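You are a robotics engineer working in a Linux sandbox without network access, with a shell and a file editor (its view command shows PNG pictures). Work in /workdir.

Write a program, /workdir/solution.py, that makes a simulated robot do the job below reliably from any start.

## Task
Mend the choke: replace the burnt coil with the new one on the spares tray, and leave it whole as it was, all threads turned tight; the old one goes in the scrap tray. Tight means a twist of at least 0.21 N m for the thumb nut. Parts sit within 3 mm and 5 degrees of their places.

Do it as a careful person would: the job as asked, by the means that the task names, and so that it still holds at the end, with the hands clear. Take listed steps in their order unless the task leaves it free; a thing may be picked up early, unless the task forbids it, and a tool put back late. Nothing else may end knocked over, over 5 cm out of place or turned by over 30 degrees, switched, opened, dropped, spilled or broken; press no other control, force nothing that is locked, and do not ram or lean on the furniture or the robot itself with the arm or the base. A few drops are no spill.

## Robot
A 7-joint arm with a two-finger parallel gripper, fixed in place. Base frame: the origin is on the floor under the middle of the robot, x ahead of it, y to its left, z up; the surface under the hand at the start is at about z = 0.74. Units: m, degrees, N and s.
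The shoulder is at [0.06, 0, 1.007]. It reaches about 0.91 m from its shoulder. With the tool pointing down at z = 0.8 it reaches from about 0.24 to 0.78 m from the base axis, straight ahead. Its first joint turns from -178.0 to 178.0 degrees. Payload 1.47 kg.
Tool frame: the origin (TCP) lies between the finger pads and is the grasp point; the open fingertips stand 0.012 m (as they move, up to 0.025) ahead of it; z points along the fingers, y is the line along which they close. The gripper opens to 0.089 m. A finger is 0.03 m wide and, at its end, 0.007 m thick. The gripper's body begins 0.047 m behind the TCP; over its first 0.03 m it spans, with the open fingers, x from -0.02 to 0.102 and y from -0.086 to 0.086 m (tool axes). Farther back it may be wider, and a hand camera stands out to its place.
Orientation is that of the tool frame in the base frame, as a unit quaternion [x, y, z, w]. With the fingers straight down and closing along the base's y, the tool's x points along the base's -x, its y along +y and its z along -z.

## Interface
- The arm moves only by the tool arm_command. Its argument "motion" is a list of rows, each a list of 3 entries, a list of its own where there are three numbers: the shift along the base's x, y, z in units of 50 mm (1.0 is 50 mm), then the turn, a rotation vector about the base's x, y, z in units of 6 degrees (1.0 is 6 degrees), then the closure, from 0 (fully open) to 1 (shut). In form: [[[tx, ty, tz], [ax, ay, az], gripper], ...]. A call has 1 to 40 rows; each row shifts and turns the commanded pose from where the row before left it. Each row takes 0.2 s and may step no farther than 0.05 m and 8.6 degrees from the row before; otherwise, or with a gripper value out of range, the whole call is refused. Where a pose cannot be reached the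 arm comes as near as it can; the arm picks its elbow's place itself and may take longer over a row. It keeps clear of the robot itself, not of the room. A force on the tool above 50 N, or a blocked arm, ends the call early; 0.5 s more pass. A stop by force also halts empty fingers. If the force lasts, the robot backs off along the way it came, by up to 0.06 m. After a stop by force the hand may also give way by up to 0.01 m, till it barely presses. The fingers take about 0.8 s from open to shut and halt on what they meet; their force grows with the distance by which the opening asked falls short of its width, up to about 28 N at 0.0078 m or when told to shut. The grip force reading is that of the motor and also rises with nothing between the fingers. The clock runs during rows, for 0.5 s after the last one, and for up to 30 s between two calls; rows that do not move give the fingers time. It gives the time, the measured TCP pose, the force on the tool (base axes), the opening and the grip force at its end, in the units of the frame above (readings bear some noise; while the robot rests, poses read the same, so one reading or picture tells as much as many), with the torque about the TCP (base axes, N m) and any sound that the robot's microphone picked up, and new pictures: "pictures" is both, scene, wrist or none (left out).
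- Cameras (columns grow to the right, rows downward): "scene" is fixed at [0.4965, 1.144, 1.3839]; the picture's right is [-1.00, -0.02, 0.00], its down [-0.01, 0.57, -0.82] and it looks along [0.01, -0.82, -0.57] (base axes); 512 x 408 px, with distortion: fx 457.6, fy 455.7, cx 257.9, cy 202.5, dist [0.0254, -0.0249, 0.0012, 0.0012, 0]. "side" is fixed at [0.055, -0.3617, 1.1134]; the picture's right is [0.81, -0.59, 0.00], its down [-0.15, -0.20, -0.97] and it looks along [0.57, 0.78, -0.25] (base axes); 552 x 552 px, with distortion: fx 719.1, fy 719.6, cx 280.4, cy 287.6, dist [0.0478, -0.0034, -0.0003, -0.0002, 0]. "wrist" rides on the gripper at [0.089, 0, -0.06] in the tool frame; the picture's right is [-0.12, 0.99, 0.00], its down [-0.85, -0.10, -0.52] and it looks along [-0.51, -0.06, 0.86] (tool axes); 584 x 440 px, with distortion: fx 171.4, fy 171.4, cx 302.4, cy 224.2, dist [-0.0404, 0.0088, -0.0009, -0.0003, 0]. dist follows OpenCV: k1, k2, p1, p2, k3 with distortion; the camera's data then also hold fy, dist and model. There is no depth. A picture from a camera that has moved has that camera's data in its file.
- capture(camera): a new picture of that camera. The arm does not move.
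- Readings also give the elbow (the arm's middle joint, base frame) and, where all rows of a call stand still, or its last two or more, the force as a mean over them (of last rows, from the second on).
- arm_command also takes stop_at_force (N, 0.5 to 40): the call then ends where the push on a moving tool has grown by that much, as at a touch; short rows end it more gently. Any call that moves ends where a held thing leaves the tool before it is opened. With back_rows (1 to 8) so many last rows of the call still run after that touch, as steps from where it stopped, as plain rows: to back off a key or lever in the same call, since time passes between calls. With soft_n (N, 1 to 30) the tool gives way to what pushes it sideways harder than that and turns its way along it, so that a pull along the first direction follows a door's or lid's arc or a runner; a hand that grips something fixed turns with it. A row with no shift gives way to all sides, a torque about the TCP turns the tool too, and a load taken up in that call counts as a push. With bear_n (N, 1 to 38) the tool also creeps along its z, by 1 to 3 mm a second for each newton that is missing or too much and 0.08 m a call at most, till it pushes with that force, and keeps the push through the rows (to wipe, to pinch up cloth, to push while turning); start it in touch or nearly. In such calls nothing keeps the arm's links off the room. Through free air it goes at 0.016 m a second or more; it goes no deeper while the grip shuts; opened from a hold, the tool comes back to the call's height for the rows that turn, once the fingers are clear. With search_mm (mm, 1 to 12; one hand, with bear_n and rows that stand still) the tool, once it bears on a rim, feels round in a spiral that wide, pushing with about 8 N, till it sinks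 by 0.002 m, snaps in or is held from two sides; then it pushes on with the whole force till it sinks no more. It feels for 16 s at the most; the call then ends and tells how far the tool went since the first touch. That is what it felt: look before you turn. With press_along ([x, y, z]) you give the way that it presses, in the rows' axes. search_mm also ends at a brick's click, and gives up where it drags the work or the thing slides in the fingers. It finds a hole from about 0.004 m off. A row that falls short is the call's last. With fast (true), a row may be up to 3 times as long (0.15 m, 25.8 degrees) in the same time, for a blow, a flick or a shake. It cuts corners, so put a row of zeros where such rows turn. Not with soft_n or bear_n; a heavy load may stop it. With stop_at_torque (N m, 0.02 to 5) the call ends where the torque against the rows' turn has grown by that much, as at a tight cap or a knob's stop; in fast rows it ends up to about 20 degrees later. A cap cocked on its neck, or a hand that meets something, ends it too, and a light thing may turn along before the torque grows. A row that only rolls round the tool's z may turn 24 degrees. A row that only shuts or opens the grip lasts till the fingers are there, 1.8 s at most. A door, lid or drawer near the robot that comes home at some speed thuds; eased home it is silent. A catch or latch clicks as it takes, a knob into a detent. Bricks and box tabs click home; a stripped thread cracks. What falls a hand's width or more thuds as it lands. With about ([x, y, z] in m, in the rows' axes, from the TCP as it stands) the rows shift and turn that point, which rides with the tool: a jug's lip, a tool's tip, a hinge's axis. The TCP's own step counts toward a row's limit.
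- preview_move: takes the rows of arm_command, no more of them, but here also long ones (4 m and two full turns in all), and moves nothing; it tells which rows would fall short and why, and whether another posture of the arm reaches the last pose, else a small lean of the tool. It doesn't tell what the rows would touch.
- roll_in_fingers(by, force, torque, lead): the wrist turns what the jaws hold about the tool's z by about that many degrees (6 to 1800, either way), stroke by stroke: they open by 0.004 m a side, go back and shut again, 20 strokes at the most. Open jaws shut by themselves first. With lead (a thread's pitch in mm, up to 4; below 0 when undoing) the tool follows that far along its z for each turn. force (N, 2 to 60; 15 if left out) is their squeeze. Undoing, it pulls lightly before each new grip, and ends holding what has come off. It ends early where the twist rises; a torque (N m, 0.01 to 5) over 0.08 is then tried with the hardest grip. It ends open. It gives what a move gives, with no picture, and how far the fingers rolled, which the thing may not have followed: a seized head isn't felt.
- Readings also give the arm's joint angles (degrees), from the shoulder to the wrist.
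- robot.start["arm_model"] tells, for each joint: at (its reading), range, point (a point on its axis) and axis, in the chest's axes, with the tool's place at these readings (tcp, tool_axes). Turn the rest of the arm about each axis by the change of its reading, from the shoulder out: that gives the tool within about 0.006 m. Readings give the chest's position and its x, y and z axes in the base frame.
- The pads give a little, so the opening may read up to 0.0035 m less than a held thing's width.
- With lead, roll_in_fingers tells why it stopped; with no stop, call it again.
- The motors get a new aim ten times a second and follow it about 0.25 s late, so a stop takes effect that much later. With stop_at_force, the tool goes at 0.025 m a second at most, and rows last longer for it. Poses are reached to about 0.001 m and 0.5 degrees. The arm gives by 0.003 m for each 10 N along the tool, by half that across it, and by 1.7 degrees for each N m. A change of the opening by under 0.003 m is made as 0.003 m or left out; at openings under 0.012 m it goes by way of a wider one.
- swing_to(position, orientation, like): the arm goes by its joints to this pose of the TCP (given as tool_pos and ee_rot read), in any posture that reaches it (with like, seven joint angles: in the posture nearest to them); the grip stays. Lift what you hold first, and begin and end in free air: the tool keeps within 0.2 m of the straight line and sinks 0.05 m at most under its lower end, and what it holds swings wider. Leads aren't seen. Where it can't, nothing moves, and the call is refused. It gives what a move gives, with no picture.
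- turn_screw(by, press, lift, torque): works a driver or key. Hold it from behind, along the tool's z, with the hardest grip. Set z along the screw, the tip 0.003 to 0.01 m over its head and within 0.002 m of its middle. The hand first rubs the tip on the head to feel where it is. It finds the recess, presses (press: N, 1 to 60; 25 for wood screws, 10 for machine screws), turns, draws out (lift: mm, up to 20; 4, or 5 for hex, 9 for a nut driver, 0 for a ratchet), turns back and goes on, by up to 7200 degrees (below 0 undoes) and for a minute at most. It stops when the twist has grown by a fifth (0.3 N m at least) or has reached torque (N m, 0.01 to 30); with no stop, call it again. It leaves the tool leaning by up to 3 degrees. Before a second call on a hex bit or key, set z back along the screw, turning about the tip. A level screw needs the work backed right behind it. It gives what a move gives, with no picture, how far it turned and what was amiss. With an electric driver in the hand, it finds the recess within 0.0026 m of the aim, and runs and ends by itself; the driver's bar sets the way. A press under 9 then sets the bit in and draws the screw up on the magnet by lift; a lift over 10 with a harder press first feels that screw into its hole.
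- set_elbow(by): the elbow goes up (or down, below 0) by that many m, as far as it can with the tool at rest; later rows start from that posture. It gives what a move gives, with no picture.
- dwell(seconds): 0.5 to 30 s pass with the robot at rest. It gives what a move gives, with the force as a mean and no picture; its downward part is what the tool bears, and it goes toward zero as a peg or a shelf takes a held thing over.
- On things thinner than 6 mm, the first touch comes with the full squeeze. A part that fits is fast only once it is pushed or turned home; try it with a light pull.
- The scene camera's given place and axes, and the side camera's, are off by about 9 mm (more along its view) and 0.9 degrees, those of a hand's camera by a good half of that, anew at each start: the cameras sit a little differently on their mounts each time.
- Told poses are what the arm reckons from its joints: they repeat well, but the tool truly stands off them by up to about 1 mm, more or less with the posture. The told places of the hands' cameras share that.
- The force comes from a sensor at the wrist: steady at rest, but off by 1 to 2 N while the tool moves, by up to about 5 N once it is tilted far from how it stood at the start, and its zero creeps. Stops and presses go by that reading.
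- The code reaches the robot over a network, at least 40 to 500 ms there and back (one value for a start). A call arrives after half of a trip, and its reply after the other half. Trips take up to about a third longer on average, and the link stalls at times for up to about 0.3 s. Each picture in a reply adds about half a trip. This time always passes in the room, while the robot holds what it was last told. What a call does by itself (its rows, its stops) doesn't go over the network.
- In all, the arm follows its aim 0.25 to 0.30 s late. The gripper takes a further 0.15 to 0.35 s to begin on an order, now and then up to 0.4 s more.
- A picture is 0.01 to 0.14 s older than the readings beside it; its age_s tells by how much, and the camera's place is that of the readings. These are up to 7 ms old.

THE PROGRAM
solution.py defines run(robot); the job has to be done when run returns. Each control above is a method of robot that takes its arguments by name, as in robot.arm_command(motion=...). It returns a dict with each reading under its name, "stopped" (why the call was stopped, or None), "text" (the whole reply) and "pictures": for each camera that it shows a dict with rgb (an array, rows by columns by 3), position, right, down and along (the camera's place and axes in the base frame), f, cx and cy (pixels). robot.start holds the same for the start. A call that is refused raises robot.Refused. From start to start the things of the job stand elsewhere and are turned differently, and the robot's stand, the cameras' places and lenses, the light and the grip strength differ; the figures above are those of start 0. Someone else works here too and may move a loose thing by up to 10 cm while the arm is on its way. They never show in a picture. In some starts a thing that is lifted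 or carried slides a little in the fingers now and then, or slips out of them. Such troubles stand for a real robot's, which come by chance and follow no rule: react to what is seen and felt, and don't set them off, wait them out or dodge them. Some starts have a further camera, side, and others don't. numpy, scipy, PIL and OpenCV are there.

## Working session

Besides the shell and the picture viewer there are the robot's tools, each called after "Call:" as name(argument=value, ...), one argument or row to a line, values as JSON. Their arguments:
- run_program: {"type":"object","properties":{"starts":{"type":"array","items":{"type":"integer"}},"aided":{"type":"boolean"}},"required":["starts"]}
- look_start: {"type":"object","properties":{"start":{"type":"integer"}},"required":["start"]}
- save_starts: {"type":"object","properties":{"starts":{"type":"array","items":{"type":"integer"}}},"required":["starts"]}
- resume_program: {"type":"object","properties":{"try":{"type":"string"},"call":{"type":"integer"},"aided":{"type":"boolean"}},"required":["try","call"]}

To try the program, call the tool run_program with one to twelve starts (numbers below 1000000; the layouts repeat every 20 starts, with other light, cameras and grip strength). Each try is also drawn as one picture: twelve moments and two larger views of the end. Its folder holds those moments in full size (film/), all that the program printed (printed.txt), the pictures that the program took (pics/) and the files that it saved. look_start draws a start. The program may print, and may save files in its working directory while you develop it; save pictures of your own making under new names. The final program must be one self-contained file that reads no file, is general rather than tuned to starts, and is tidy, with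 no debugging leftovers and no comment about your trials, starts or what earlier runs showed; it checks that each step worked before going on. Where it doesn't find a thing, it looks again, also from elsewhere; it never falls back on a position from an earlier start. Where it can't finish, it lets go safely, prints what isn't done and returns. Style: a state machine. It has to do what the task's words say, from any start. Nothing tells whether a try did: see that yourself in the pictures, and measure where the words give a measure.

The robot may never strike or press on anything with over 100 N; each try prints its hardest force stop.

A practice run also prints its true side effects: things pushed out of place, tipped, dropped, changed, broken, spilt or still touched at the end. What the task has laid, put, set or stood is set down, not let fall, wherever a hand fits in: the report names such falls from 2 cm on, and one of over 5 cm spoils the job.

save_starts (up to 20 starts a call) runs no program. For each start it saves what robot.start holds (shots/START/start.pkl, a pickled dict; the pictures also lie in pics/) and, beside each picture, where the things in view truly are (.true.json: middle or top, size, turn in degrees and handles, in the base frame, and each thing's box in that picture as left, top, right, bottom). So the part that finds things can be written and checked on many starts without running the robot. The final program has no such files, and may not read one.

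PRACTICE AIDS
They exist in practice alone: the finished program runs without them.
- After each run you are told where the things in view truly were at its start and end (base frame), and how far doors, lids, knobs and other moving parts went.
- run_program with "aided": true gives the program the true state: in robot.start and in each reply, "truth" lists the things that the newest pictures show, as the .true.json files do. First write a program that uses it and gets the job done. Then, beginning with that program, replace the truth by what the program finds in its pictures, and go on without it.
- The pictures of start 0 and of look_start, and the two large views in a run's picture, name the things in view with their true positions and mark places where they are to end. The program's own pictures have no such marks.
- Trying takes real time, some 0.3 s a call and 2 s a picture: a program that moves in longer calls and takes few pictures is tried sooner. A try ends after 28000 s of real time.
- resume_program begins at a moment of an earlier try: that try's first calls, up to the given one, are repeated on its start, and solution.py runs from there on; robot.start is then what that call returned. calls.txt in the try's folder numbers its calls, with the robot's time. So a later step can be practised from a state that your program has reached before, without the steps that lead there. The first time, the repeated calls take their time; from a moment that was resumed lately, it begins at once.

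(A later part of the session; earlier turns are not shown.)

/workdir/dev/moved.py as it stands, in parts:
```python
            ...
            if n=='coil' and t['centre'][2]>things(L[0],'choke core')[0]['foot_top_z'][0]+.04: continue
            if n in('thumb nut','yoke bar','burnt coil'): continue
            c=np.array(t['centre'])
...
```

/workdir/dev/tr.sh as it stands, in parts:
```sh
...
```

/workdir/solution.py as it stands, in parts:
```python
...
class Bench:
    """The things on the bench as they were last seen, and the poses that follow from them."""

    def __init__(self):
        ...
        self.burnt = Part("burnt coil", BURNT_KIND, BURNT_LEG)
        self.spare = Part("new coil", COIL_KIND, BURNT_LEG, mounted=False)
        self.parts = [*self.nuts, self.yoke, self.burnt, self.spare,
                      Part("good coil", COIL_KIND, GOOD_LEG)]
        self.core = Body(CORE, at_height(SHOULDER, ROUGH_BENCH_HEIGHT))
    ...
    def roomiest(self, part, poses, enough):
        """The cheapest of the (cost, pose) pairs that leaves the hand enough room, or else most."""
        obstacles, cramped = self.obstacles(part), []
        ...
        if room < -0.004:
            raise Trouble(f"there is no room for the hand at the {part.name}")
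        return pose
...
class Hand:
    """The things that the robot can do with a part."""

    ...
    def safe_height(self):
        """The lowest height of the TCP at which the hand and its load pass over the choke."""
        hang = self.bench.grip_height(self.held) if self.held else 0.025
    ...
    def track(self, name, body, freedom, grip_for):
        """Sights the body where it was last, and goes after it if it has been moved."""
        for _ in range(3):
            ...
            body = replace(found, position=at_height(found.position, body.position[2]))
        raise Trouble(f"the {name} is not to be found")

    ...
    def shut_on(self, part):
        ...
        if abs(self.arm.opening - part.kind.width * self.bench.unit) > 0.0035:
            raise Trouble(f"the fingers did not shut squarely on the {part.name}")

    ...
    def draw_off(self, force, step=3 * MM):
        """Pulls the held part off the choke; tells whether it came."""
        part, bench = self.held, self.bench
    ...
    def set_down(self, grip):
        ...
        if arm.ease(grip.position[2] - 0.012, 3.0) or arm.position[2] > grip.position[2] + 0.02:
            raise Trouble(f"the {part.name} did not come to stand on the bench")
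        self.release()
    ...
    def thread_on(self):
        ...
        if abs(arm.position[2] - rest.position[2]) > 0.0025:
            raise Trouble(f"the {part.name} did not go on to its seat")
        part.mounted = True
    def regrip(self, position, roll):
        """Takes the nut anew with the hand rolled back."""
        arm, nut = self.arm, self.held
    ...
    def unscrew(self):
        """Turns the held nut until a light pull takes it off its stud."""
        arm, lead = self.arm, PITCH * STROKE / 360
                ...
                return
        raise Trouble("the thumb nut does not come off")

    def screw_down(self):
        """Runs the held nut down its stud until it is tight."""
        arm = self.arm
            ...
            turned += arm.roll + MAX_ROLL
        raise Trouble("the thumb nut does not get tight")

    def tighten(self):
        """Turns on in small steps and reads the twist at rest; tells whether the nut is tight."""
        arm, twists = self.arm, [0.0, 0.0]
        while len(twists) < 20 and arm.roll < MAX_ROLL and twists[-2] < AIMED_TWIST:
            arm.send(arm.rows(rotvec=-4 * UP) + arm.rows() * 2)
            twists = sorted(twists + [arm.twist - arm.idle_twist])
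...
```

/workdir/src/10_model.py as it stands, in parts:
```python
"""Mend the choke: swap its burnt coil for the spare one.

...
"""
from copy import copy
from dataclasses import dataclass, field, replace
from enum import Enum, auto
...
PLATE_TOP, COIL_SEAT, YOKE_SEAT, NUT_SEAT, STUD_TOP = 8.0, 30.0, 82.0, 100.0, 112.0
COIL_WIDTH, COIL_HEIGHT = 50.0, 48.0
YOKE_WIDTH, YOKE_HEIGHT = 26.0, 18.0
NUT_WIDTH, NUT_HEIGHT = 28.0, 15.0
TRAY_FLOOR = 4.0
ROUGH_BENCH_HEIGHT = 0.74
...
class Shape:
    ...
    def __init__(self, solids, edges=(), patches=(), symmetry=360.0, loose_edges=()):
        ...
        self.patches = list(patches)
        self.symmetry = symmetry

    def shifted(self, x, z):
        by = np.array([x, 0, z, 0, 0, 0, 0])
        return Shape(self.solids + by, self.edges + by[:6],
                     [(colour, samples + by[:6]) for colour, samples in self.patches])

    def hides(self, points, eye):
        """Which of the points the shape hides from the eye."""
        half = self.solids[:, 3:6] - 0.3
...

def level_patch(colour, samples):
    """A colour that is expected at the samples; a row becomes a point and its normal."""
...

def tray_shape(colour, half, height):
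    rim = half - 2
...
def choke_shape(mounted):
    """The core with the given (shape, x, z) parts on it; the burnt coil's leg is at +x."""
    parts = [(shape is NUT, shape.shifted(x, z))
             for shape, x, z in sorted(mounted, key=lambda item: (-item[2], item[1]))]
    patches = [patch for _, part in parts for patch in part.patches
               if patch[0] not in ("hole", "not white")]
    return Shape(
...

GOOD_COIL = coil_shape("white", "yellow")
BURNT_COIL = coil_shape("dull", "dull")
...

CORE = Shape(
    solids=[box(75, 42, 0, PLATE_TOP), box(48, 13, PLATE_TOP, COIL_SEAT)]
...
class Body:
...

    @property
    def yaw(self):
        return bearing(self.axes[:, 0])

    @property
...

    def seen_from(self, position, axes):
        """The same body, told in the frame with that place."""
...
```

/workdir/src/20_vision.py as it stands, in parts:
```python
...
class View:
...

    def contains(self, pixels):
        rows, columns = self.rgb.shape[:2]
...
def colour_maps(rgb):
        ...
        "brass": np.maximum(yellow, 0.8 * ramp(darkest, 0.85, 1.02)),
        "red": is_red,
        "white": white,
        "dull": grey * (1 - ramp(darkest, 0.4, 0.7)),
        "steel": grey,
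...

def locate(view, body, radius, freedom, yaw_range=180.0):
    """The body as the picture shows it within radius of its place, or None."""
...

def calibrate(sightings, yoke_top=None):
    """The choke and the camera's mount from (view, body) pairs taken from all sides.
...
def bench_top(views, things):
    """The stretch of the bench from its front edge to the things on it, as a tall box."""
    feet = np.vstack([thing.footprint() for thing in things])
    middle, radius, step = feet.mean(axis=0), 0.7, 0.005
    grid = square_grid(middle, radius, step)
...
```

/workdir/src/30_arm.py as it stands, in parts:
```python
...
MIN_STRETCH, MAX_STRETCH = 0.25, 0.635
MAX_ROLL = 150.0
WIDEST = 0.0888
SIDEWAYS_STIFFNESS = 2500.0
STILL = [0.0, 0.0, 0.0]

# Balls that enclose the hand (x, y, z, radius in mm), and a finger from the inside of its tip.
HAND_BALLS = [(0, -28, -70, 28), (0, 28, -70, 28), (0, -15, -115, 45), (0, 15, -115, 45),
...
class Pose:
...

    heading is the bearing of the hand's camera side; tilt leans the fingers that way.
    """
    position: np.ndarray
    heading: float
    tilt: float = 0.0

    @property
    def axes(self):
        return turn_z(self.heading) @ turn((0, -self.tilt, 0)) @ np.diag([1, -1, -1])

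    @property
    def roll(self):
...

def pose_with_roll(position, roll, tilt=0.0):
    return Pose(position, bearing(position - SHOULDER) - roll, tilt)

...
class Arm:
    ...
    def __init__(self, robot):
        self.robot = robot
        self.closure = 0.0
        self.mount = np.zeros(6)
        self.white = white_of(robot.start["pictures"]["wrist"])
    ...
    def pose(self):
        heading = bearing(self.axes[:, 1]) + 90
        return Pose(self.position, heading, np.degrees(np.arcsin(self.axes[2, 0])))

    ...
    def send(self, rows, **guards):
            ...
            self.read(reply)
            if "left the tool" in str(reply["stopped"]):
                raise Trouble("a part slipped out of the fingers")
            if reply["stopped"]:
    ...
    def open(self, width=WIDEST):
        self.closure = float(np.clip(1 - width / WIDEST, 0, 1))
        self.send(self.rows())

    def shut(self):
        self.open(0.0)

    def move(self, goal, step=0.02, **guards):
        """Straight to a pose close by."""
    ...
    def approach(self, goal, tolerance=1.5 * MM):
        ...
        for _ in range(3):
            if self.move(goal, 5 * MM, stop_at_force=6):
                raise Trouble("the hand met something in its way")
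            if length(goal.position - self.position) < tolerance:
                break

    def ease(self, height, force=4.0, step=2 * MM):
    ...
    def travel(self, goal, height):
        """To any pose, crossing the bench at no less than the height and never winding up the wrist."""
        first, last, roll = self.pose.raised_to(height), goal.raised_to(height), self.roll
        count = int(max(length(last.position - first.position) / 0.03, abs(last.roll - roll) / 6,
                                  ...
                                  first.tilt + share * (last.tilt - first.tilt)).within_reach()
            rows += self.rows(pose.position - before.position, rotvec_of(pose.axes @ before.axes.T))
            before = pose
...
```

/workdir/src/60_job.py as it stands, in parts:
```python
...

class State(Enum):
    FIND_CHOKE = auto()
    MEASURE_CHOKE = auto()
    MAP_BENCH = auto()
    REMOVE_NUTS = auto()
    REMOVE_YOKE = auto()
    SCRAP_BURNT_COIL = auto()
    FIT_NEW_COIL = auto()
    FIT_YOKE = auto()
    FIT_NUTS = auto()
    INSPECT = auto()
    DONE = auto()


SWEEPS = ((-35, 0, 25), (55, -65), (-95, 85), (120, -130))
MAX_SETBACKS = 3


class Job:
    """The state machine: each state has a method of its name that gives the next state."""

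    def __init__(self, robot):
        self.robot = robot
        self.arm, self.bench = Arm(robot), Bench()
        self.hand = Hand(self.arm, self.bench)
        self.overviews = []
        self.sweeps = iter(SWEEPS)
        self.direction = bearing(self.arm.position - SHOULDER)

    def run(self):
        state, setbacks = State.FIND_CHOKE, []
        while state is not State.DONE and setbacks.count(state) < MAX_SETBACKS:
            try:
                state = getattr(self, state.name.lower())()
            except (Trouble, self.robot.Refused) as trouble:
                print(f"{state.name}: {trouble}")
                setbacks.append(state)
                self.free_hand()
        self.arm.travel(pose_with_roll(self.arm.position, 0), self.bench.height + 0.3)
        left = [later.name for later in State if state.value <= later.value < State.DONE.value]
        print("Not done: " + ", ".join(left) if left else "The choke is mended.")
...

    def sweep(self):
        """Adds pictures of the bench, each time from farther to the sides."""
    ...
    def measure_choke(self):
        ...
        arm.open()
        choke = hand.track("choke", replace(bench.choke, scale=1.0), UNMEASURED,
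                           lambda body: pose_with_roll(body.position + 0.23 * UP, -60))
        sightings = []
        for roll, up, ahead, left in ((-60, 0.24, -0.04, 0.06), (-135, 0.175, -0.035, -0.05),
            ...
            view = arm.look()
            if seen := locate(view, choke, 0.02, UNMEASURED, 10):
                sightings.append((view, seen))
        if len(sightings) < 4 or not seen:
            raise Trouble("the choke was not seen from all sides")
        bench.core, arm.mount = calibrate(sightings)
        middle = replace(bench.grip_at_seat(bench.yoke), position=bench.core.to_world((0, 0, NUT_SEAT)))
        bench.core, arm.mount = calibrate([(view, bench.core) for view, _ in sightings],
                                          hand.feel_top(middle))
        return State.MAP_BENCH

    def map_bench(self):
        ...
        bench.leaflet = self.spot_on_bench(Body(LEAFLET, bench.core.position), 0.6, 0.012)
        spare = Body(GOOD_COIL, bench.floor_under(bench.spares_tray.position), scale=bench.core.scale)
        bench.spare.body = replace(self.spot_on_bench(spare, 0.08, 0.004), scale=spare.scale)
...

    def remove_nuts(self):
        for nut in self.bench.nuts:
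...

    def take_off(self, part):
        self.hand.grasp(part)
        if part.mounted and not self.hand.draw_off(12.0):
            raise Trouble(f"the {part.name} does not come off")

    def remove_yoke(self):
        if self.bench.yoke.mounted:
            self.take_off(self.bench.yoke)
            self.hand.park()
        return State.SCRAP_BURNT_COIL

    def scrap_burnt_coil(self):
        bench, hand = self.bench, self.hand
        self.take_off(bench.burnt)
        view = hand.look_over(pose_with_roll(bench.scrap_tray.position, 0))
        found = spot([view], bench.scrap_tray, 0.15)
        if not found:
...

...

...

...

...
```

View /workdir/view/a.png

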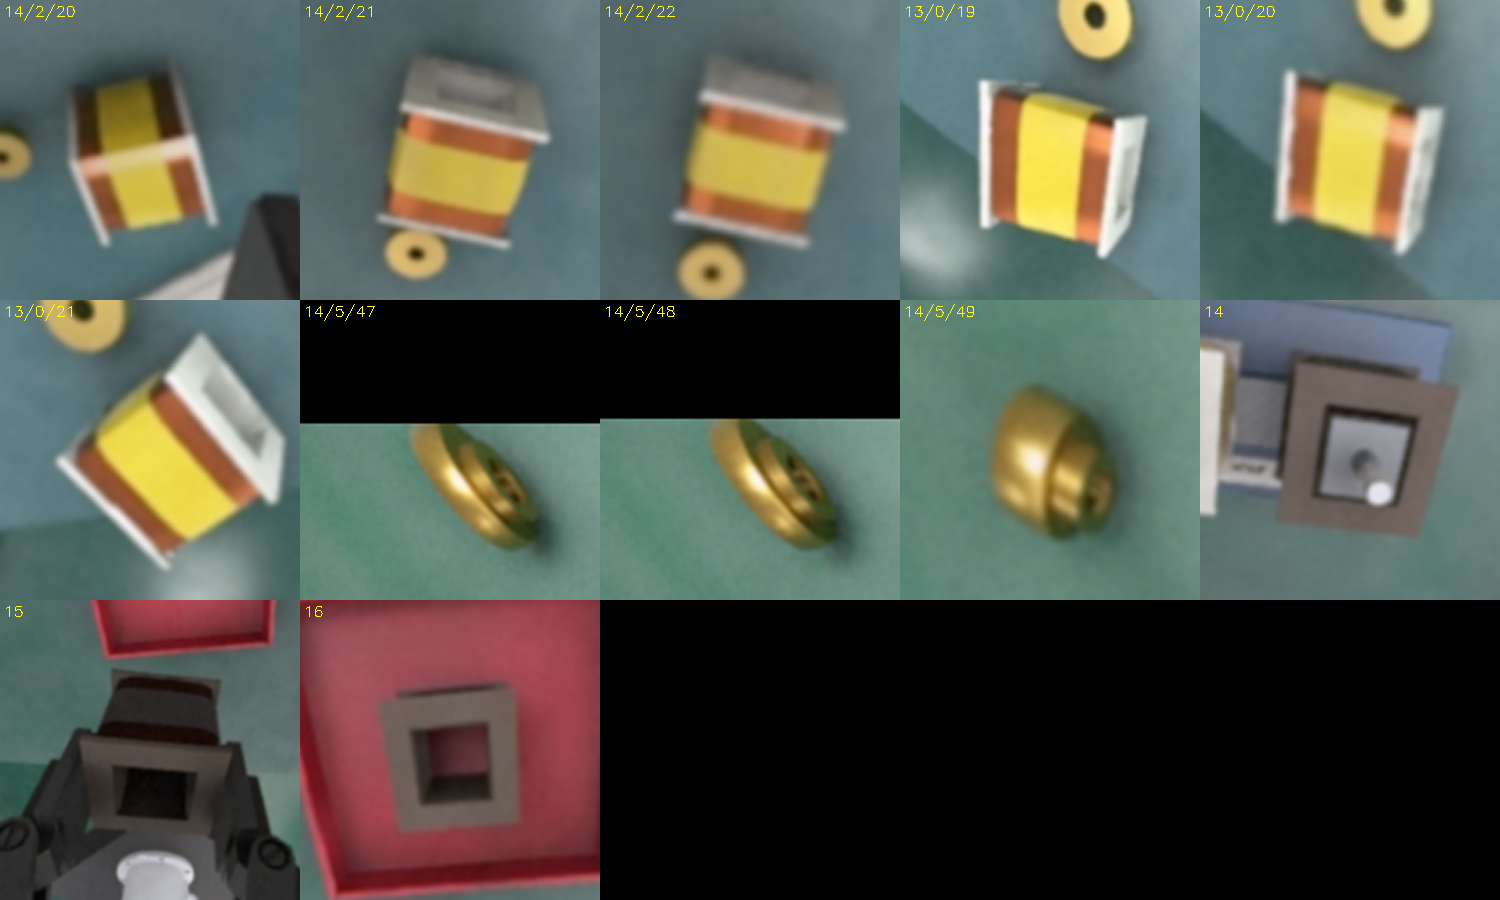

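```bash
cd /workdir && cp -r src dev/src_run014 && python3 - <<'E'
import re
p='src/10_model.py'; s=open(p).read()
a=s.index('def level_patch'); b=s.index('def tray_shape')
s=s[:a]+'''class Posture(Shape):
    """A part's shape as it stands after a turn by a multiple of 90 degrees.

    The fingers take it along y, with their tips grip mm over its foot.
    righting is the tilt and the lean that tip it a quarter turn nearer to upright.
    """

    def __init__(self, part, rotvec, symmetry, grip, patches, righting=(0, 0)):
        self.part, self.axes = part, np.round(turn(rotvec))
        middles, halves = part.solids[:, :3] @ self.axes.T, part.solids[:, 3:6] @ np.abs(self.axes.T)
        self.foot = at_height(middles[0], (middles - halves)[:, 2].min())
        super().__init__(
            [np.column_stack([middles - self.foot, halves, part.solids[:, 6]])],
            [np.hstack([part.edges[:, :3] @ self.axes.T - self.foot, part.edges[:, 3:] @ self.axes.T])],
            patches, symmetry)
        self.width = 2 * halves[np.abs(self.solids[:, 0]) < 1, 1].max()
        self.grip, self.righting = grip, righting

    def hides(self, points, eye):
        return self.part.hides((points + self.foot) @ self.axes, (eye + self.foot) @ self.axes)


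def level_patch(colour, *samples):
    """A colour that is expected at the samples; a row becomes a point and its normal."""
    points = np.vstack(samples)[:, :3]
    return colour, np.hstack([points, np.tile(UP, (len(points), 1))])


def upright_patch(colour, *samples):
    points, tangents = np.hsplit(np.vstack(samples), 2)
    return colour, np.hstack([points, np.cross(tangents, UP)])


def coil_postures(flange, tape):
    """Upright and on its side."""
    coil = Shape([box(23, 23, 2, 46), box(25, 25, 0, 2), box(25, 25, 46, 48)],
                 [rectangle(25, 25, z) for z in (0, 2, 46, 48)]
                 + [rectangle(14.8, 14.8, z, step=2) for z in (0, 48)])
    return (
        Posture(coil, (0, 0, 0), 90, 30,
                [level_patch(flange, rectangle(20, 20, 48, step=9)),
                 upright_patch(tape, *(rectangle(23.5, 23.5, z, step=11) for z in (19, 29))),
                 level_patch("not white", rectangle(8, 8, 48, step=6)),
                 level_patch("not " + flange, rectangle(31, 31, 0, step=9))]),
        Posture(coil, (0, 90, 0), 180, 15,
                [level_patch(tape, rectangle(7, 18, 48.5, step=6)),
                 level_patch("copper", rectangle(2, 18, 48.5, -16, 6)),
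                 level_patch("copper", rectangle(2, 18, 48.5, 16, 6))], (77, 0)))


def nut_postures():
    """Upright, on its rim and upside down."""
    nut = Shape([cylinder(14, 5, 15), cylinder(9, 0, 5)],
                [circle(13.5, z, count=48) for z in (5, 15)]
                + [circle(4.2, z) for z in (0, 15)] + [circle(8.7, 0)])
    return (
        Posture(nut, (0, 0, 0), 0, 4, [level_patch("brass", circle(9.5, 15, count=10))]),
        Posture(nut, (0, 90, 0), 360, 6,
                [level_patch("brass", rectangle(3, 5, 28), rectangle(1, 4, 23, -8)),
                 level_patch("not brass", rectangle(13, 19, 10, -2))], (77, 0)),
        Posture(nut, (0, 180, 0), 0, 2, [level_patch("brass", circle(11, 10, count=10))], (77, 0)))


def yoke_postures():
    """Flat and on its side."""
    yoke = Shape([box(48, 13, 0, 18)],
                 [rectangle(48, 13, z) for z in (0, 18)] + [uprights(48, 13, 0, 18)]
                 + [circle(5, z, x, 36) for z in (0, 18) for x in LEGS])
    return (
        Posture(yoke, (0, 0, 0), 180, 3,
                [level_patch("hole", circle(2, 18, x, 5)) for x in LEGS]
                + [level_patch("steel", rectangle(20, 7, 18, step=8))]),
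        Posture(yoke, (90, 0, 0), 180, 17,
                [level_patch("steel", rectangle(44, 5, 26, step=8)),
                 level_patch("not steel", rectangle(55, 16, 0, step=8))], (0, 46)))


'''+s[b:]
a=s.index('GOOD_COIL = coil_shape'); b=s.index('CORE = Shape(')
s=s[:a]+'''NUT, YOKE = nut_postures(), yoke_postures()
GOOD_COIL, BURNT_COIL = coil_postures("white", "yellow"), coil_postures("dull", "dull")
SCRAP_TRAY, SPARES_TRAY = tray_shape("red", 68, 28), tray_shape("deep blue", 64, 10)
LEAFLET = leaflet_shape()

'''+s[b:]
s=s.replace('''COIL_WIDTH, COIL_HEIGHT = 50.0, 48.0
YOKE_WIDTH, YOKE_HEIGHT = 26.0, 18.0
NUT_WIDTH, NUT_HEIGHT = 28.0, 15.0
''','')
s=s.replace('shape is NUT, shape','shape in NUT, shape').replace('''               if patch[0] not in ("hole", "not white")]''','''               if not patch[0].startswith(("hole", "not"))]''')
s=s.replace('''        self.symmetry = symmetry

    def shifted''','''        self.symmetry = symmetry

    @property
    def outline(self):
        """The corners of all its solids' boxes."""
        signs = np.array(list(product((-1, 1), repeat=3)))[:, None]
        return (self.solids[:, :3] + signs * self.solids[:, 3:6]).reshape(-1, 3)

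    def shifted''')
a=s.index('    def seen_from'); b=s.index('    def hides(self, points, eye):\n        return self.shape.hides')
s=s[:a]+s[b:]
s=s.replace('''    @property
    def tilt(self):
        return np.degrees(np.arccos(np.clip(self.axes[2, 2], -1, 1)))
''','''    @property
    def outline(self):
        return self.to_world(self.shape.outline)
''')
open(p,'w').write(s)

p='src/20_vision.py'; s=open(p).read()
a=s.index('    def seen_from'); b=s.index('    def contains')
s=s[:a]+s[b:]
s=s.replace('''        "red": is_red,
''','''        "red": is_red,
        "copper": ramp((red - green) / brightest, 0.12, 0.25) * (1 - yellow),
''')
a=s.index('def locate(view'); b=s.index('def calibrate')
s=s[:a]+'''def locate(view, bodies, radius, freedom, yaw_range=180.0):
    """The one of the bodies that the picture shows best within radius of its place, or None."""
    results = []
    for body in bodies:
        matches = search(view, body, radius, 0.003, yaw_range)
        for guess in [body] + [refine([view], match, freedom) for _, match in matches]:
            trial = fit([view], guess, freedom)
            colours, edges = colour_match(view, trial)[0], edge_support(view, trial)
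            growth = 100 * abs(trial.scale / body.scale - 1)
            if colours > 0.55 and edges > 0.65 and growth < 4 + freedom[6]:
                results.append((colours * edges, trial))
    return max(results, key=lambda item: item[0])[1] if results else None


'''+s[b:]
s=s.replace('''    feet = np.vstack([thing.footprint() for thing in things])
    middle, radius, step = feet.mean(axis=0), 0.7, 0.005''','''    feet = np.vstack([thing.outline for thing in things])
    middle, radius, step = np.mean([thing.position for thing in things], axis=0), 0.7, 0.005''')
open(p,'w').write(s)
s=open('src/10_model.py').read().replace('from copy import copy\n',''); open('src/10_model.py','w').write(s)

p='src/30_arm.py'; s=open(p).read()
s=s.replace('''    heading is the bearing of the hand's camera side; tilt leans the fingers that way.
    """''','''    heading is the bearing of the hand's camera side; tilt swings the fingers
    that way, and lean swings them to the left of it.
    """''')
s=s.replace('''    tilt: float = 0.0

    @property
    def axes(self):
        return turn_z(self.heading) @ turn((0, -self.tilt, 0)) @ np.diag([1, -1, -1])
''','''    tilt: float = 0.0
    lean: float = 0.0

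    @property
    def axes(self):
        return turn_z(self.heading) @ turn((self.lean, 0, 0)) @ turn((0, -self.tilt, 0)) @ DOWNWARD
''')
s=s.replace('STILL = [0.0, 0.0, 0.0]\n','STILL = [0.0, 0.0, 0.0]\nDOWNWARD = np.diag([1.0, -1.0, -1.0])\n')
s=s.replace('MAX_ROLL = 150.0','MAX_ROLL, MAX_TILT = 150.0, 62.0')
s=s.replace('''def pose_with_roll(position, roll, tilt=0.0):
    return Pose(position, bearing(position - SHOULDER) - roll, tilt)''','''def pose_with_roll(position, roll, tilt=0.0, lean=0.0):
    return Pose(position, bearing(position - SHOULDER) - roll, tilt, lean)''')
s=s.replace('''        heading = bearing(self.axes[:, 1]) + 90
        return Pose(self.position, heading, np.degrees(np.arcsin(self.axes[2, 0])))''','''        heading, lean, dip = Rotation.from_matrix(self.axes @ DOWNWARD).as_euler("ZXY", degrees=True)
        return Pose(self.position, heading, -dip, lean)''')
s=s.replace('''        self.closure = 0.0
''','''        self.closure, self.gripped_width = 0.0, 0.0
''')
s=s.replace('''            if "left the tool" in str(reply["stopped"]):
                raise''','''            if "left the tool" in str(reply["stopped"]) or self.opening < self.gripped_width - 0.007:
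                self.gripped_width = 0.0
                raise''')
s=s.replace('''        self.closure = float(np.clip(1 - width / WIDEST, 0, 1))
''','''        self.closure, self.gripped_width = float(np.clip(1 - width / WIDEST, 0, 1)), 0.0
''')
s=s.replace('''        self.open(0.0)
''','''        self.open(0.0)
        self.gripped_width = self.opening
''')
s=s.replace('''            if self.move(goal, 5 * MM, stop_at_force=6):
                raise Trouble("the hand met something in its way")
            if length(goal.position - self.position) < tolerance:
                break
''','''            stopped = self.move(goal, 5 * MM, stop_at_force=6)
            short = length(goal.position - self.position)
            if stopped and short > 0.006:
                raise Trouble("the hand met something in its way")
            if stopped:
                goal = goal.raised_to(self.position[2] + 0.002)
            elif short < tolerance:
                break
''')
a=s.index('        first, last, roll = self.pose.raised_to'); b=s.index('            rows += self.rows(pose.position')
s=s[:a]+'''        first, last = self.pose.raised_to(height), goal.raised_to(height)
        angles = np.array([(self.roll, first.tilt, first.lean), (last.roll, last.tilt, last.lean)])
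        count = 2 + int(max(length(last.position - first.position) / 0.03,
                            *np.ptp(angles, axis=0) / (6, 4, 4)))
        rows, before = [], self
        for position, turns in zip(np.linspace(first.position, last.position, count),
                                   np.linspace(*angles, count)):
            pose = pose_with_roll(position, *turns).within_reach()
'''+s[b:]
open(p,'w').write(s)
E
cat > src/40_bench.py <<'E'


# ---------------------------------------------------------------- what is known of the bench

@dataclass(eq=False)
class Part:
    """A part of the choke, with its measures in the choke's mm."""
    name: str
    postures: tuple        # the ways in which it can lie, upright first
    leg: float
    seat: float            # height of its foot in the finished choke
    mouth: float           # height of its foot where it is threaded on
    mounted: bool = True
    excess: float = 0.0    # how far above its seat it was last felt, in metres
    body: Body = None      # where it lies while it is not mounted


def grip_pose(body, heading, tilt=0.0):
    """The pose in which the fingertips close on the body's middle."""
    unit, pinch, angle = body.scale * MM, 0.01, np.radians(tilt)
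    height = body.shape.grip * unit + 0.015 * abs(np.sin(angle)) + pinch * np.cos(angle)
    pose = Pose(body.position + height * body.axes[:, 2], heading, tilt)
    behind = tip_ahead(body.shape.width * unit) - pinch
    return replace(pose, position=pose.position - behind * pose.axes[:, 2])


def width_of(body):
    return body.shape.width * body.scale * MM


class Bench:
    """The things on the bench as they were last seen, and the poses that follow from them."""

    def __init__(self):
        self.nuts = [Part("thumb nut", NUT, leg, NUT_SEAT, STUD_TOP) for leg in LEGS]
        self.yoke = Part("yoke", YOKE, 0.0, YOKE_SEAT, STUD_TOP)
        self.burnt = Part("burnt coil", BURNT_COIL, BURNT_LEG, COIL_SEAT, YOKE_SEAT)
        self.spare = Part("new coil", GOOD_COIL, BURNT_LEG, COIL_SEAT, YOKE_SEAT, mounted=False)
        self.parts = [*self.nuts, self.yoke, self.burnt, self.spare,
                      Part("good coil", GOOD_COIL, GOOD_LEG, COIL_SEAT, YOKE_SEAT)]
        self.core = Body(CORE, at_height(SHOULDER, ROUGH_BENCH_HEIGHT))
        self.scrap_tray = self.spares_tray = self.leaflet = self.top = None

    @property
    def height(self):
        return self.core.position[2]

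    @property
    def choke(self):
        mounted = [(p.postures[0], p.leg, p.seat) for p in self.parts if p.mounted]
        return replace(self.core, shape=choke_shape(mounted))

    def on_leg(self, part, height):
        """The part on its leg, with its foot at that height of the choke."""
        return replace(self.core, shape=part.postures[0],
                       position=self.core.to_world((part.leg, 0, height)))

    def grip_on_leg(self, part, height):
        body = self.on_leg(part, height)
        return grip_pose(body, upright_pose(body.position, body.yaw).heading)

    def obstacles(self, but):
        loose = [p.body for p in self.parts if not p.mounted and p is not but]
        return [self.choke, self.scrap_tray, self.spares_tray, self.leaflet, *loose]

    def in_tray(self, body, tray):
        return np.abs(tray.to_local(body.outline)[:, :2]).max() < tray.shape.solids[0, 3]

    def level_under(self, part, body):
        """The height of the level floor under the body; None if it may rest on another thing."""
        if self.in_tray(body, self.scrap_tray) or self.in_tray(body, self.spares_tray):
            return self.height + TRAY_FLOOR * MM
        feet = np.linspace(body.position, body.outline, 4) * (1, 1, 0) + self.height * UP
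        free = all(other.distance(feet).min() > MM for other in self.obstacles(part))
        return self.height if free else None

    def is_parked(self, part):
        """Whether the part stands upright and free on the bench."""
        return (not part.mounted and part.body.shape is part.postures[0]
                and self.level_under(part, part.body) == self.height)

    def ways_to_lie(self, part, *places):
        return [Body(posture, place, scale=self.core.scale)
                for posture in part.postures for place in places]

    def grip_on(self, part):
        """The handiest grip on the loose part that is in reach and has room."""
        body = part.body
        best_tilt = min(0.0, MAX_TILT - body.shape.righting[0])
        grips = [(abs(tilt - best_tilt) + 2 * abs(skew), grip_pose(body, body.yaw + side + skew, tilt))
                 for side in np.arange(0, 360, body.shape.symmetry or 45)
                 for tilt in np.arange(-15, MAX_TILT, 5) for skew in np.arange(-32, 33, 8)]
        return self.roomiest(part, [(cost + abs(grip.roll) / 40, grip) for cost, grip in grips], 0.003)

    def free_spots(self, part):
        """(cost, place) pairs at which the part can be parked."""
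        spots = square_grid(self.core.position, 0.36, 0.02).reshape(-1, 3)
        room = np.min([-0.7 * self.top.distance(spots)]
                      + [body.distance(spots) for body in self.obstacles(part)], axis=0)
        costs = length(spots - self.core.position) - 4 * np.minimum(room, 0.1)
        usable = (room > 0.04) & (np.abs(length((spots - SHOULDER)[:, :2]) - 0.51) < 0.15)
        return zip(costs[usable], spots[usable])

    def roomiest(self, part, poses, enough):
        """The cheapest of the (cost, pose) pairs that leaves the hand enough room, or else most."""
        obstacles, cramped = self.obstacles(part), []
        for _, pose in sorted(poses, key=lambda item: item[0]):
            room = pose.clearance(width_of(part.body) + GAPE, obstacles) if pose.reachable else -1.0
            if room > enough:
                return pose
            cramped.append((room, pose))
        room, pose = max(cramped, key=lambda item: item[0], default=(-1.0, None))
        if room < -0.012:
            raise Trouble(f"there is no room for the hand at the {part.name}")
        return pose
E
sed -i 's/^WIDEST = 0.0888$/WIDEST = 0.0888\nGAPE = 0.022  # how much wider than a part the fingers open to take it/' src/30_arm.py
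cat > src/50_skills.py <<'E'


# ---------------------------------------------------------------- skills

# How far a sighting may differ from what is known: x, y, z (mm), turns (degrees), size (per cent).
UNMEASURED = (6, 6, 0, 0, 0, 8, 10)
MEASURED = (4, 4, 0, 0, 0, 6, 0)
LEVEL = (4, 4, 0, 0, 0, 8, 2)
TUMBLED = (4, 4, 5, 5, 5, 8, 0)

# Where to look from, in turn, for a thing: the hand's extra height, its roll and its advance.
LOOKOUTS = ((0.0, 0, 0.0), (0.09, 0, 0.0), (0.0, 50, 0.0), (0.11, -100, 0.0), (0.11, 100, 0.0),
            (0.11, 0, 0.12), (0.11, -90, 0.15), (0.11, 0, -0.12), (0.11, 90, 0.15))

# Where to feel, in turn, for a leg or a stud: mm ahead and to the left of where it was seen.
FEELERS = sorted(product(np.arange(-4.5, 5, 1.5), (0, -1.3, 1.3)), key=lambda by: np.hypot(by[0], 2 * by[1]))

PITCH = 1.25 * MM
STROKE = 2 * MAX_ROLL
MAX_STROKES = 15
TIGHT, AIMED_TWIST = 0.21, 0.32
SEATED = 2.5 * MM


class Hand:
    """The things that the robot can do with a part."""

    def __init__(self, arm, bench):
        self.arm, self.bench = arm, bench
        self.held = None   # the part between the fingers
        self.hold = None   # its body in the tool frame

    def load_at(self, pose):
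        """The held part's body with the tool at the pose."""
        hold = self.hold
        return replace(hold, position=pose.position + pose.axes @ hold.position, axes=pose.axes @ hold.axes)

    @property
    def safe_height(self):
        """The lowest height of the TCP at which the hand and its load pass over the choke."""
        pose = self.arm.pose
        hang = pose.position[2] - self.load_at(pose).outline[:, 2].min() if self.held else 0.0
        return self.bench.height + 0.14 + max(hang, 0.025)

    def go_over(self, pose):
        self.arm.travel(pose, self.safe_height)

    # Looking

    def look_over(self, pose, rise=0.0, roll=0.0, advance=0.0):
        """A picture of what lies at the pose, from where the hand does not hide it."""
        roll = np.clip(pose.roll + roll, -135, 135)
        for tilt in (0, 15, 30, 45):
            lookout = (pose_with_roll(pose.position, roll / 4 if tilt else roll, tilt)
                       .moved(ahead=advance - 0.05 - 0.1 * np.sin(np.radians(tilt)))
                       .raised_to(self.safe_height + rise))
            if lookout.stretch < MAX_STRETCH + 0.03:
                break
        self.go_over(lookout)
        view = self.arm.look()
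        if self.held:
            view.blockers.append(self.load_at(self.arm.pose))
        return view

    def track(self, name, body, find):
        """Sights the body where it was last, and goes after it if it has been moved."""
        for _ in range(4):
            across = upright_pose(body.position, body.yaw + 90, min(body.shape.symmetry, 180) or 1)
            views = (self.look_over(across, *lookout) for lookout in LOOKOUTS)
            found = next(filter(None, (find(view, body) for view in views)), None)
            if not found:
                break
            if length(found.position - body.position) < 0.02:
                return found
            body = found
        raise Trouble(f"the {name} is not to be found")

    def sight_choke(self, freedom=MEASURED):
        def find(view, choke):
            return locate(view, [choke], 0.02, freedom, 10) or locate(view, [choke], 0.15, freedom)

        self.bench.core = self.track("choke", self.bench.choke, find)

    def sight(self, part):
        """Finds the loose part where it was left, or else however it lies on the bench or the choke."""
        bench = self.bench
        ledges = [bench.core.to_world((0, 0, height)) for height in (COIL_SEAT, YOKE_SEAT, NUT_SEAT)]

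        def find(view, body):
            view.blockers += bench.obstacles(part)
            floor = at_height(body.position, bench.height)
            return (locate(view, [body], 0.02, LEVEL, 10)
                    or locate(view, bench.ways_to_lie(part, floor), 0.3, TUMBLED)
                    or locate(view, bench.ways_to_lie(part, *ledges), 0.07, TUMBLED))

        part.body = self.track(part.name, part.body, find)

    def sight_closely(self, part):
        """Brings the open hand close over the loose part, sees just how it lies, and gives the grip."""
        arm, bench = self.arm, self.bench
        for _ in range(4):
            grip = bench.grip_on(part)
            near = bench.roomiest(part, [(up + ahead, grip.moved(up, ahead))
                                         for up in (0.05, 0.09, 0.13) for ahead in (-0.025, 0)], 0.003)
            self.go_over(near)
            arm.open(width_of(part.body) + GAPE)
            arm.approach(near)
            view = arm.look()
            view.blockers += bench.obstacles(part)
            level = bench.level_under(part, part.body)
            place = at_height(part.body.position, level or part.body.position[2])
            body = locate(view, bench.ways_to_lie(part, place), 0.015, LEVEL if level else TUMBLED)
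            if not body:
                self.sight(part)
                continue
            as_expected, part.body = body.shape is part.body.shape, body
            if as_expected:
                skew = wrap(body.yaw - grip.heading, body.shape.symmetry or 1)
                return grip_pose(body, grip.heading + skew * (abs(skew) < 4), grip.tilt)
        raise Trouble(f"the {part.name} is not to be made out")

    # Feeling

    def feel_top(self, part, above=0.005, below=0.004):
        """How far above its place the fingertips meet the mounted part's top; None if they don't."""
        arm, seated = self.arm, self.bench.on_leg(part, part.seat)
        opening = width_of(seated) - 0.009
        touch = self.bench.grip_on_leg(part, part.seat)
        touch = touch.raised_to(seated.outline[:, 2].max() + tip_ahead(opening))
        height = touch.position[2]
        self.go_over(touch.moved(up=above + 0.03))
        arm.open(opening)
        arm.tare()
        if arm.ease(height + above, 4.0, 4 * MM) and arm.ease(height - below, 3.0, 0.8 * MM):
            return None
        return arm.position[2] - height

    def check_seat(self, part):
        """Feels whether the part is on its leg, and how far down."""
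        excess = self.feel_top(part)
        part.mounted, part.excess = excess is not None, excess or 0.0

    def is_held_sideways(self):
        """Whether the held part meets resistance both ahead and behind."""
        arm, middle, pushes = self.arm, self.arm.pose, []
        for side in (1, -1):
            arm.move(middle.moved(ahead=side * 0.0025), 0.5 * MM, stop_at_force=3)
            arm.rest()
            pushes.append(side * (arm.idle_force - arm.force) @ middle.axes[:, 0])
        arm.move(middle)
        return min(pushes) > 1.0

    # Taking and leaving

    def shut_on(self, part, body):
        self.arm.shut()
        if abs(self.arm.opening - width_of(body)) > 0.0045:
            raise Trouble(f"the fingers did not shut squarely on the {part.name}")

    def grasp(self, part):
        arm, bench = self.arm, self.bench
        if part.mounted:
            self.sight_choke()
            height = part.seat + part.excess / MM
            part.body, grip = bench.on_leg(part, height), bench.grip_on_leg(part, height)
            arm.open(width_of(part.body) + GAPE)
            self.go_over(grip)
        else:
            self.sight(part)
            grip = self.sight_closely(part)
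        arm.approach(grip, 0.7 * MM)
        arm.tare()
        self.shut_on(part, part.body)
        self.held = part
        self.hold = Body(part.body.shape, (part.body.position - arm.position) @ arm.axes * (1, 0, 1),
                         arm.axes.T @ turn_z(arm.pose.heading), bench.core.scale)

    def release(self):
        """Lets go of the part where it is, and draws the hand back."""
        arm, part, pose = self.arm, self.held, self.arm.pose
        load = self.load_at(pose)
        posture = load.shape if load.axes[2, 2] > 0.9 else part.postures[0]
        part.body = Body(posture, at_height(load.outline.mean(axis=0), self.bench.height),
                         turn_z(pose.heading), load.scale)
        self.held = None
        arm.open(width_of(load) + 0.009)
        arm.move(replace(pose, position=pose.position - 0.04 * pose.axes[:, 2]), 0.01)

    def draw_off(self, force, step=3 * MM):
        """Pulls the held part off the choke; tells whether it came."""
        part = self.held
        clear = self.bench.grip_on_leg(part, STUD_TOP + 8).position[2]
        part.mounted = not self.arm.ease(max(clear, self.arm.position[2]), force, step)
        return not part.mounted

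    def standing_on(self, pose):
        """The pose, shifted so that the held part stands where the TCP was."""
        outline = self.load_at(pose).outline
        foot = at_height(outline.mean(axis=0), outline[:, 2].min())
        return replace(pose, position=2 * pose.position - foot)

    def set_down(self, pose):
        """Lowers the held part until it stands, lets go of it and sees that it is there."""
        arm, part = self.arm, self.held
        self.go_over(pose)
        arm.move(pose.moved(up=0.012), 5 * MM, stop_at_force=5)
        arm.tare()
        for force in (3.0, 12.0):
            stands = not arm.ease(pose.position[2] - 0.015, force)
            if stands and arm.position[2] < pose.position[2] + 0.015:
                self.release()
                self.sight(part)
                return
        raise Trouble(f"the {part.name} did not come to stand")

    def park(self):
        """Sets the held part on a free spot; one that lies is tipped towards upright on the way."""
        tilt, (more, lean) = self.arm.pose.tilt, self.hold.shape.righting
        tilt = min(tilt + more, MAX_TILT) if tilt + more < MAX_TILT + 17 else tilt
        poses = [(cost + abs(roll) * (1 + more / 20) / 2000,
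                  self.standing_on(pose_with_roll(place, roll, tilt, side * lean)))
                 for cost, place in self.bench.free_spots(self.held)
                 for roll in (0, -40, 40, -80, 80) for side in ((-1, 1) if lean else (0,))]
        self.set_down(self.bench.roomiest(self.held, poses, 0.03))

    def thread_on(self):
        """Lowers the held part over its leg or stud as far as it goes, feeling for it if need be."""
        arm, bench, part = self.arm, self.bench, self.held
        mouth = bench.grip_on_leg(part, part.mouth)
        mouth = self.standing_on(replace(mouth, position=bench.on_leg(part, part.mouth).position))
        bottom = mouth.position[2] - (part.mouth - part.seat + 8) * MM
        start = mouth.moved(up=0.01)
        self.go_over(start)
        for ahead, left in FEELERS:
            arm.approach(start.moved(0, ahead * MM, left * MM), 0.4 * MM)
            arm.tare()
            if arm.ease(bottom):
                break
            sunk = mouth.position[2] - arm.position[2]
            if self.is_held_sideways() if part in bench.nuts else sunk > 0.015:
                part.mounted, part.excess = True, 0.0
                return
            arm.move(arm.pose.raised_to(start.position[2]))
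        raise Trouble(f"the {part.name} did not go on")

    # Turning

    def regrip(self, position, roll):
        """Takes the nut anew with the hand rolled back."""
        arm = self.arm
        arm.open(width_of(self.hold) + 0.011)
        arm.spin(arm.roll - roll)
        arm.move(pose_with_roll(position, roll))
        arm.idle_force, arm.idle_twist = arm.force, arm.twist
        self.shut_on(self.held, self.hold)

    def unscrew(self):
        """Turns the held nut until a light pull takes it off its stud."""
        nut, lead = self.held, PITCH * STROKE / 360
        for _ in range(MAX_STROKES):
            self.regrip(self.bench.grip_on_leg(nut, nut.seat).position + nut.excess * UP, MAX_ROLL)
            self.arm.spin(STROKE, lead)
            nut.excess = min(nut.excess + lead, 0.01)
            if nut.excess > 0.0055 and self.draw_off(4.0, 1.2 * MM):
                return
        raise Trouble("the thumb nut does not come off")

    def screw_down(self):
        """Runs the held nut down its stud until it is tight."""
        nut, lead = self.held, PITCH * STROKE / 360
        for _ in range(MAX_STROKES):
            self.regrip(self.bench.grip_on_leg(nut, nut.seat).position + lead * UP, -MAX_ROLL)
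            if self.arm.spin(-STROKE, -lead, 10.0, stop_at_torque=0.15) and self.tighten():
                return
        raise Trouble("the thumb nut does not get tight")

    def tighten(self):
        """Turns on in small steps and reads the twist at rest; tells whether the nut is tight.

        Two readings have to bear it out. The fingers may slip before the aimed twist is reached.
        """
        arm, twists = self.arm, [0.0, 0.0]
        while len(twists) < 25 and twists[-2] < AIMED_TWIST:
            if arm.roll > MAX_ROLL:
                return False
            arm.send(arm.rows(rotvec=-4 * UP) + arm.rows() * 2)
            twists = sorted(twists + [arm.twist - arm.idle_twist])
        return twists[-2] > 1.15 * TIGHT
E
python3 - <<'E'
p='/workdir/src/60_job.py'; s=open(p).read()
a=s.index('class State'); b=s.index('    def sweep(self)')
s=s[:a]+'''class State(Enum):
    FIND_CHOKE = auto()
    MEASURE_CHOKE = auto()
    MAP_BENCH = auto()
    REMOVE_NUTS = auto()
    REMOVE_YOKE = auto()
    SCRAP_BURNT_COIL = auto()
    FIT_NEW_COIL = auto()
    FIT_YOKE = auto()
    FIT_NUTS = auto()
    INSPECT = auto()
    DONE = auto()
    RECOVER = auto()
    GIVE_UP = auto()


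SWEEPS = ((-35, 0, 25), (55, -65), (-95, 85), (120, -130))
MAX_SETBACKS = 8


class Job:
    """The state machine: each state has a method of its name that gives the next state."""

    def __init__(self, robot):
        self.robot = robot
        self.arm, self.bench = Arm(robot), Bench()
        self.hand = Hand(self.arm, self.bench)
        self.overviews = []
        self.sweeps = iter(SWEEPS)
        self.direction = bearing(self.arm.position - SHOULDER)
        self.step = State.FIND_CHOKE
        self.setbacks = []

    def run(self):
        state = self.step
        while state is not State.DONE:
            if state.value < State.DONE.value:
                self.step = state
            try:
                state = getattr(self, state.name.lower())()
            except (Trouble, self.robot.Refused) as trouble:
                print(f"{self.step.name}: {trouble}")
                self.setbacks.append(self.step)
                state = State.RECOVER if self.setbacks.count(self.step) < MAX_SETBACKS else State.GIVE_UP

    def recover(self):
        """Empties the hand, so that the step can begin anew."""
        arm, bench, hand, part = self.arm, self.bench, self.hand, self.hand.held
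        if not part:
            arm.open(arm.opening + 0.01)
        elif part.mounted or not arm.gripped_width:
            at_leg = length((arm.position - bench.on_leg(part, 0).position)[:2]) < 0.05
            hand.release()
            if at_leg:
                hand.check_seat(part)
        else:
            hand.draw_off(12.0)
            hand.park()
        hand.go_over(arm.pose)
        return self.step

    def give_up(self):
        with suppress(Trouble, self.robot.Refused):
            if self.hand.held:
                self.arm.ease(self.bench.height)
                self.hand.release()
        with suppress(Trouble, self.robot.Refused):
            self.arm.open()
            self.withdraw()
        left = [step.name for step in State if self.step.value <= step.value < State.DONE.value]
        print("Not done: " + ", ".join(left))
        return State.DONE

    def withdraw(self):
        self.arm.travel(pose_with_roll(self.arm.position, 0), self.bench.height + 0.3)

'''+s[b:]
s=s.replace('''        choke = hand.track("choke", replace(bench.choke, scale=1.0), UNMEASURED,
                           lambda body: pose_with_roll(body.position + 0.23 * UP, -60))
        sightings = []''','''        bench.core = Body(CORE, at_height(bench.core.position, ROUGH_BENCH_HEIGHT), bench.core.axes)
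        hand.sight_choke(UNMEASURED)
        choke, sightings = bench.choke, []''')
s=s.replace('locate(view, choke, 0.02','locate(view, [choke], 0.02').replace(' or not seen:',':')
s=s.replace('''        middle = replace(bench.grip_at_seat(bench.yoke), position=bench.core.to_world((0, 0, NUT_SEAT)))
        bench.core, arm.mount = calibrate([(view, bench.core) for view, _ in sightings],
                                          hand.feel_top(middle))
''','''        excess = hand.feel_top(bench.yoke, 0.022, 0.022)
        if excess is None:
            raise Trouble("the yoke is not felt where it was seen")
        bench.core, arm.mount = calibrate([(view, bench.core) for view, _ in sightings],
                                          bench.core.to_world((0, 0, NUT_SEAT))[2] + excess)
''')
s=s.replace('Body(GOOD_COIL, bench.floor_under(bench.spares_tray.position), scale','Body(GOOD_COIL[0], bench.spares_tray.to_world((0, 0, TRAY_FLOOR)), scale')
a=s.index('    def remove_nuts'); b=s.index('def run(robot)')
s=s[:a]+'''    def take_off(self, part):
        """Takes the part from the choke, or from where it has fallen."""
        hand = self.hand
        hand.grasp(part)
        if part.mounted and part in self.bench.nuts:
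            hand.unscrew()
        elif part.mounted and not hand.draw_off(12.0):
            raise Trouble(f"the {part.name} does not come off")

    def lay_aside(self, part):
        """Handles the part until it stands upright on a free spot."""
        for _ in range(6):
            if self.bench.is_parked(part):
                return
            self.take_off(part)
            self.hand.park()
        raise Trouble(f"the {part.name} does not stand upright")

    def remove_nuts(self):
        for nut in self.bench.nuts:
            self.lay_aside(nut)
        return State.REMOVE_YOKE

    def remove_yoke(self):
        self.lay_aside(self.bench.yoke)
        return State.SCRAP_BURNT_COIL

    def sight_scrap_tray(self):
        self.bench.scrap_tray = self.hand.track(
            "scrap tray", self.bench.scrap_tray, lambda view, tray: next(iter(spot([view], tray, 0.15)), None))
        return self.bench.scrap_tray

    def scrap_burnt_coil(self):
        bench, hand = self.bench, self.hand
        self.take_off(bench.burnt)
        tray = self.sight_scrap_tray()
        hand.set_down(hand.standing_on(upright_pose(tray.to_world((0, 0, TRAY_FLOOR)), tray.yaw, 90)))
        if not bench.in_tray(bench.burnt.body, self.sight_scrap_tray()):
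            raise Trouble("the burnt coil is not in the scrap tray")
        return State.FIT_NEW_COIL

    def take_squarely(self, part):
        """Takes the part, upright and with an upright hand; it is moved first where that needs it."""
        bench, hand = self.bench, self.hand
        for _ in range(6):
            was_loose = not part.mounted
            hand.sight_choke()
            self.take_off(part)
            if was_loose and bench.is_parked(part) and abs(self.arm.pose.tilt) < 2:
                return
            hand.park()
        raise Trouble(f"the {part.name} is not to be taken squarely")

    def fit(self, part):
        """Puts the part on the choke, turns it tight if it is a nut, and feels that it is home."""
        hand, is_nut = self.hand, part in self.bench.nuts
        if part.mounted and part.excess < SEATED:
            hand.grasp(part)
        else:
            self.take_squarely(part)
            hand.thread_on()
        if is_nut:
            hand.screw_down()
        hand.release()
        hand.check_seat(part)
        if not part.mounted or part.excess > SEATED:
            raise Trouble(f"the {part.name} is not down on its seat")

    def fit_new_coil(self):
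        self.fit(self.bench.spare)
        return State.FIT_YOKE

    def fit_yoke(self):
        self.fit(self.bench.yoke)
        return State.FIT_NUTS

    def fit_nuts(self):
        for nut in self.bench.nuts:
            if nut not in self.tightened:
                self.fit(nut)
                self.tightened.append(nut)
        return State.INSPECT

    def inspect(self):
        self.hand.sight_choke()
        self.withdraw()
        print("The choke is mended.")
        return State.DONE


'''+s[b:]
s=s.replace("        self.setbacks = []\n","        self.setbacks, self.tightened = [], []\n")
open(p,'w').write(s)
p='/workdir/src/10_model.py'; s=open(p).read().replace('from dataclasses','from contextlib import suppress\nfrom dataclasses'); open(p,'w').write(s)
E
dev/tr.sh 14 10 1 999 | grep -B4 -A1 "free_hand/rest" | tail -6; python3 - <<'E'
import json,glob,numpy as np
for n in ('scrap tray','spares tray'):
    print(n,sorted({tuple(t['size']) for f in glob.glob('/workdir/shots/*/pics/*.true.json')+glob.glob('/workdir/pics/*.true.json') for t in (lambda j:j['things'] if isinstance(j,dict) else j)(json.load(open(f))) if t['name']==n and 'size' in t})[::4])
E
```

```text
#221 t439.6 ease/rest 3  p[.5343,.327,.8287] h117.1 t.5,-.1 j-71 F[.2,-.2,-2.4] M-.01 w.0508 g27 
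#222 t456.8 fit_part/thread_on 10 bear_n=4,rch_mm=3 p[.532,.3248,.8279] h116.8 t1.0,-.2 j-71 F[-.4,.4,.7] M-.06 w.0508 g28  went=[-.0024, -.0023, -.0003]
#223 t458.0 thread_on/ease 6 f4.0 p[.5315,.3246,.8279] h116.8 t1.1,-.1 j-71 F[.8,-.6,-.6] M-.03 w.0508 g28 r 3: FORCE
#224 t459.1 ease/rest 3  p[.5315,.3249,.8283] h116.7 t1.0,-.1 j-71 F[2.0,-.6,-1.7] M-.07 w.0508 g29 
#225 t46.3 free_hand/rest 3  p[.5314,.3249,.8283] h116.7 t.9,-.0 j-71 F[2.7,-.8,-2.0] M-.05 w.0508 g28 
#226 t466.7 draw_off/ease 29 f12.0 p[.5311,.3252,.9145] h116.8 t1.0,-.1 j-74 F[.0,-.7,-3.1] M-.02 w.0508 g28 
scrap tray [(0.118, 0.115), (0.122, 0.112), (0.127, 0.114), (0.129, 0.127), (0.13, 0.132, 0.029), (0.133, 0.124, 0.026), (0.138, 0.137, 0.027), (0.142, 0.134, 0.028)]
spares tray [(0.123, 0.123, 0.009)]
```

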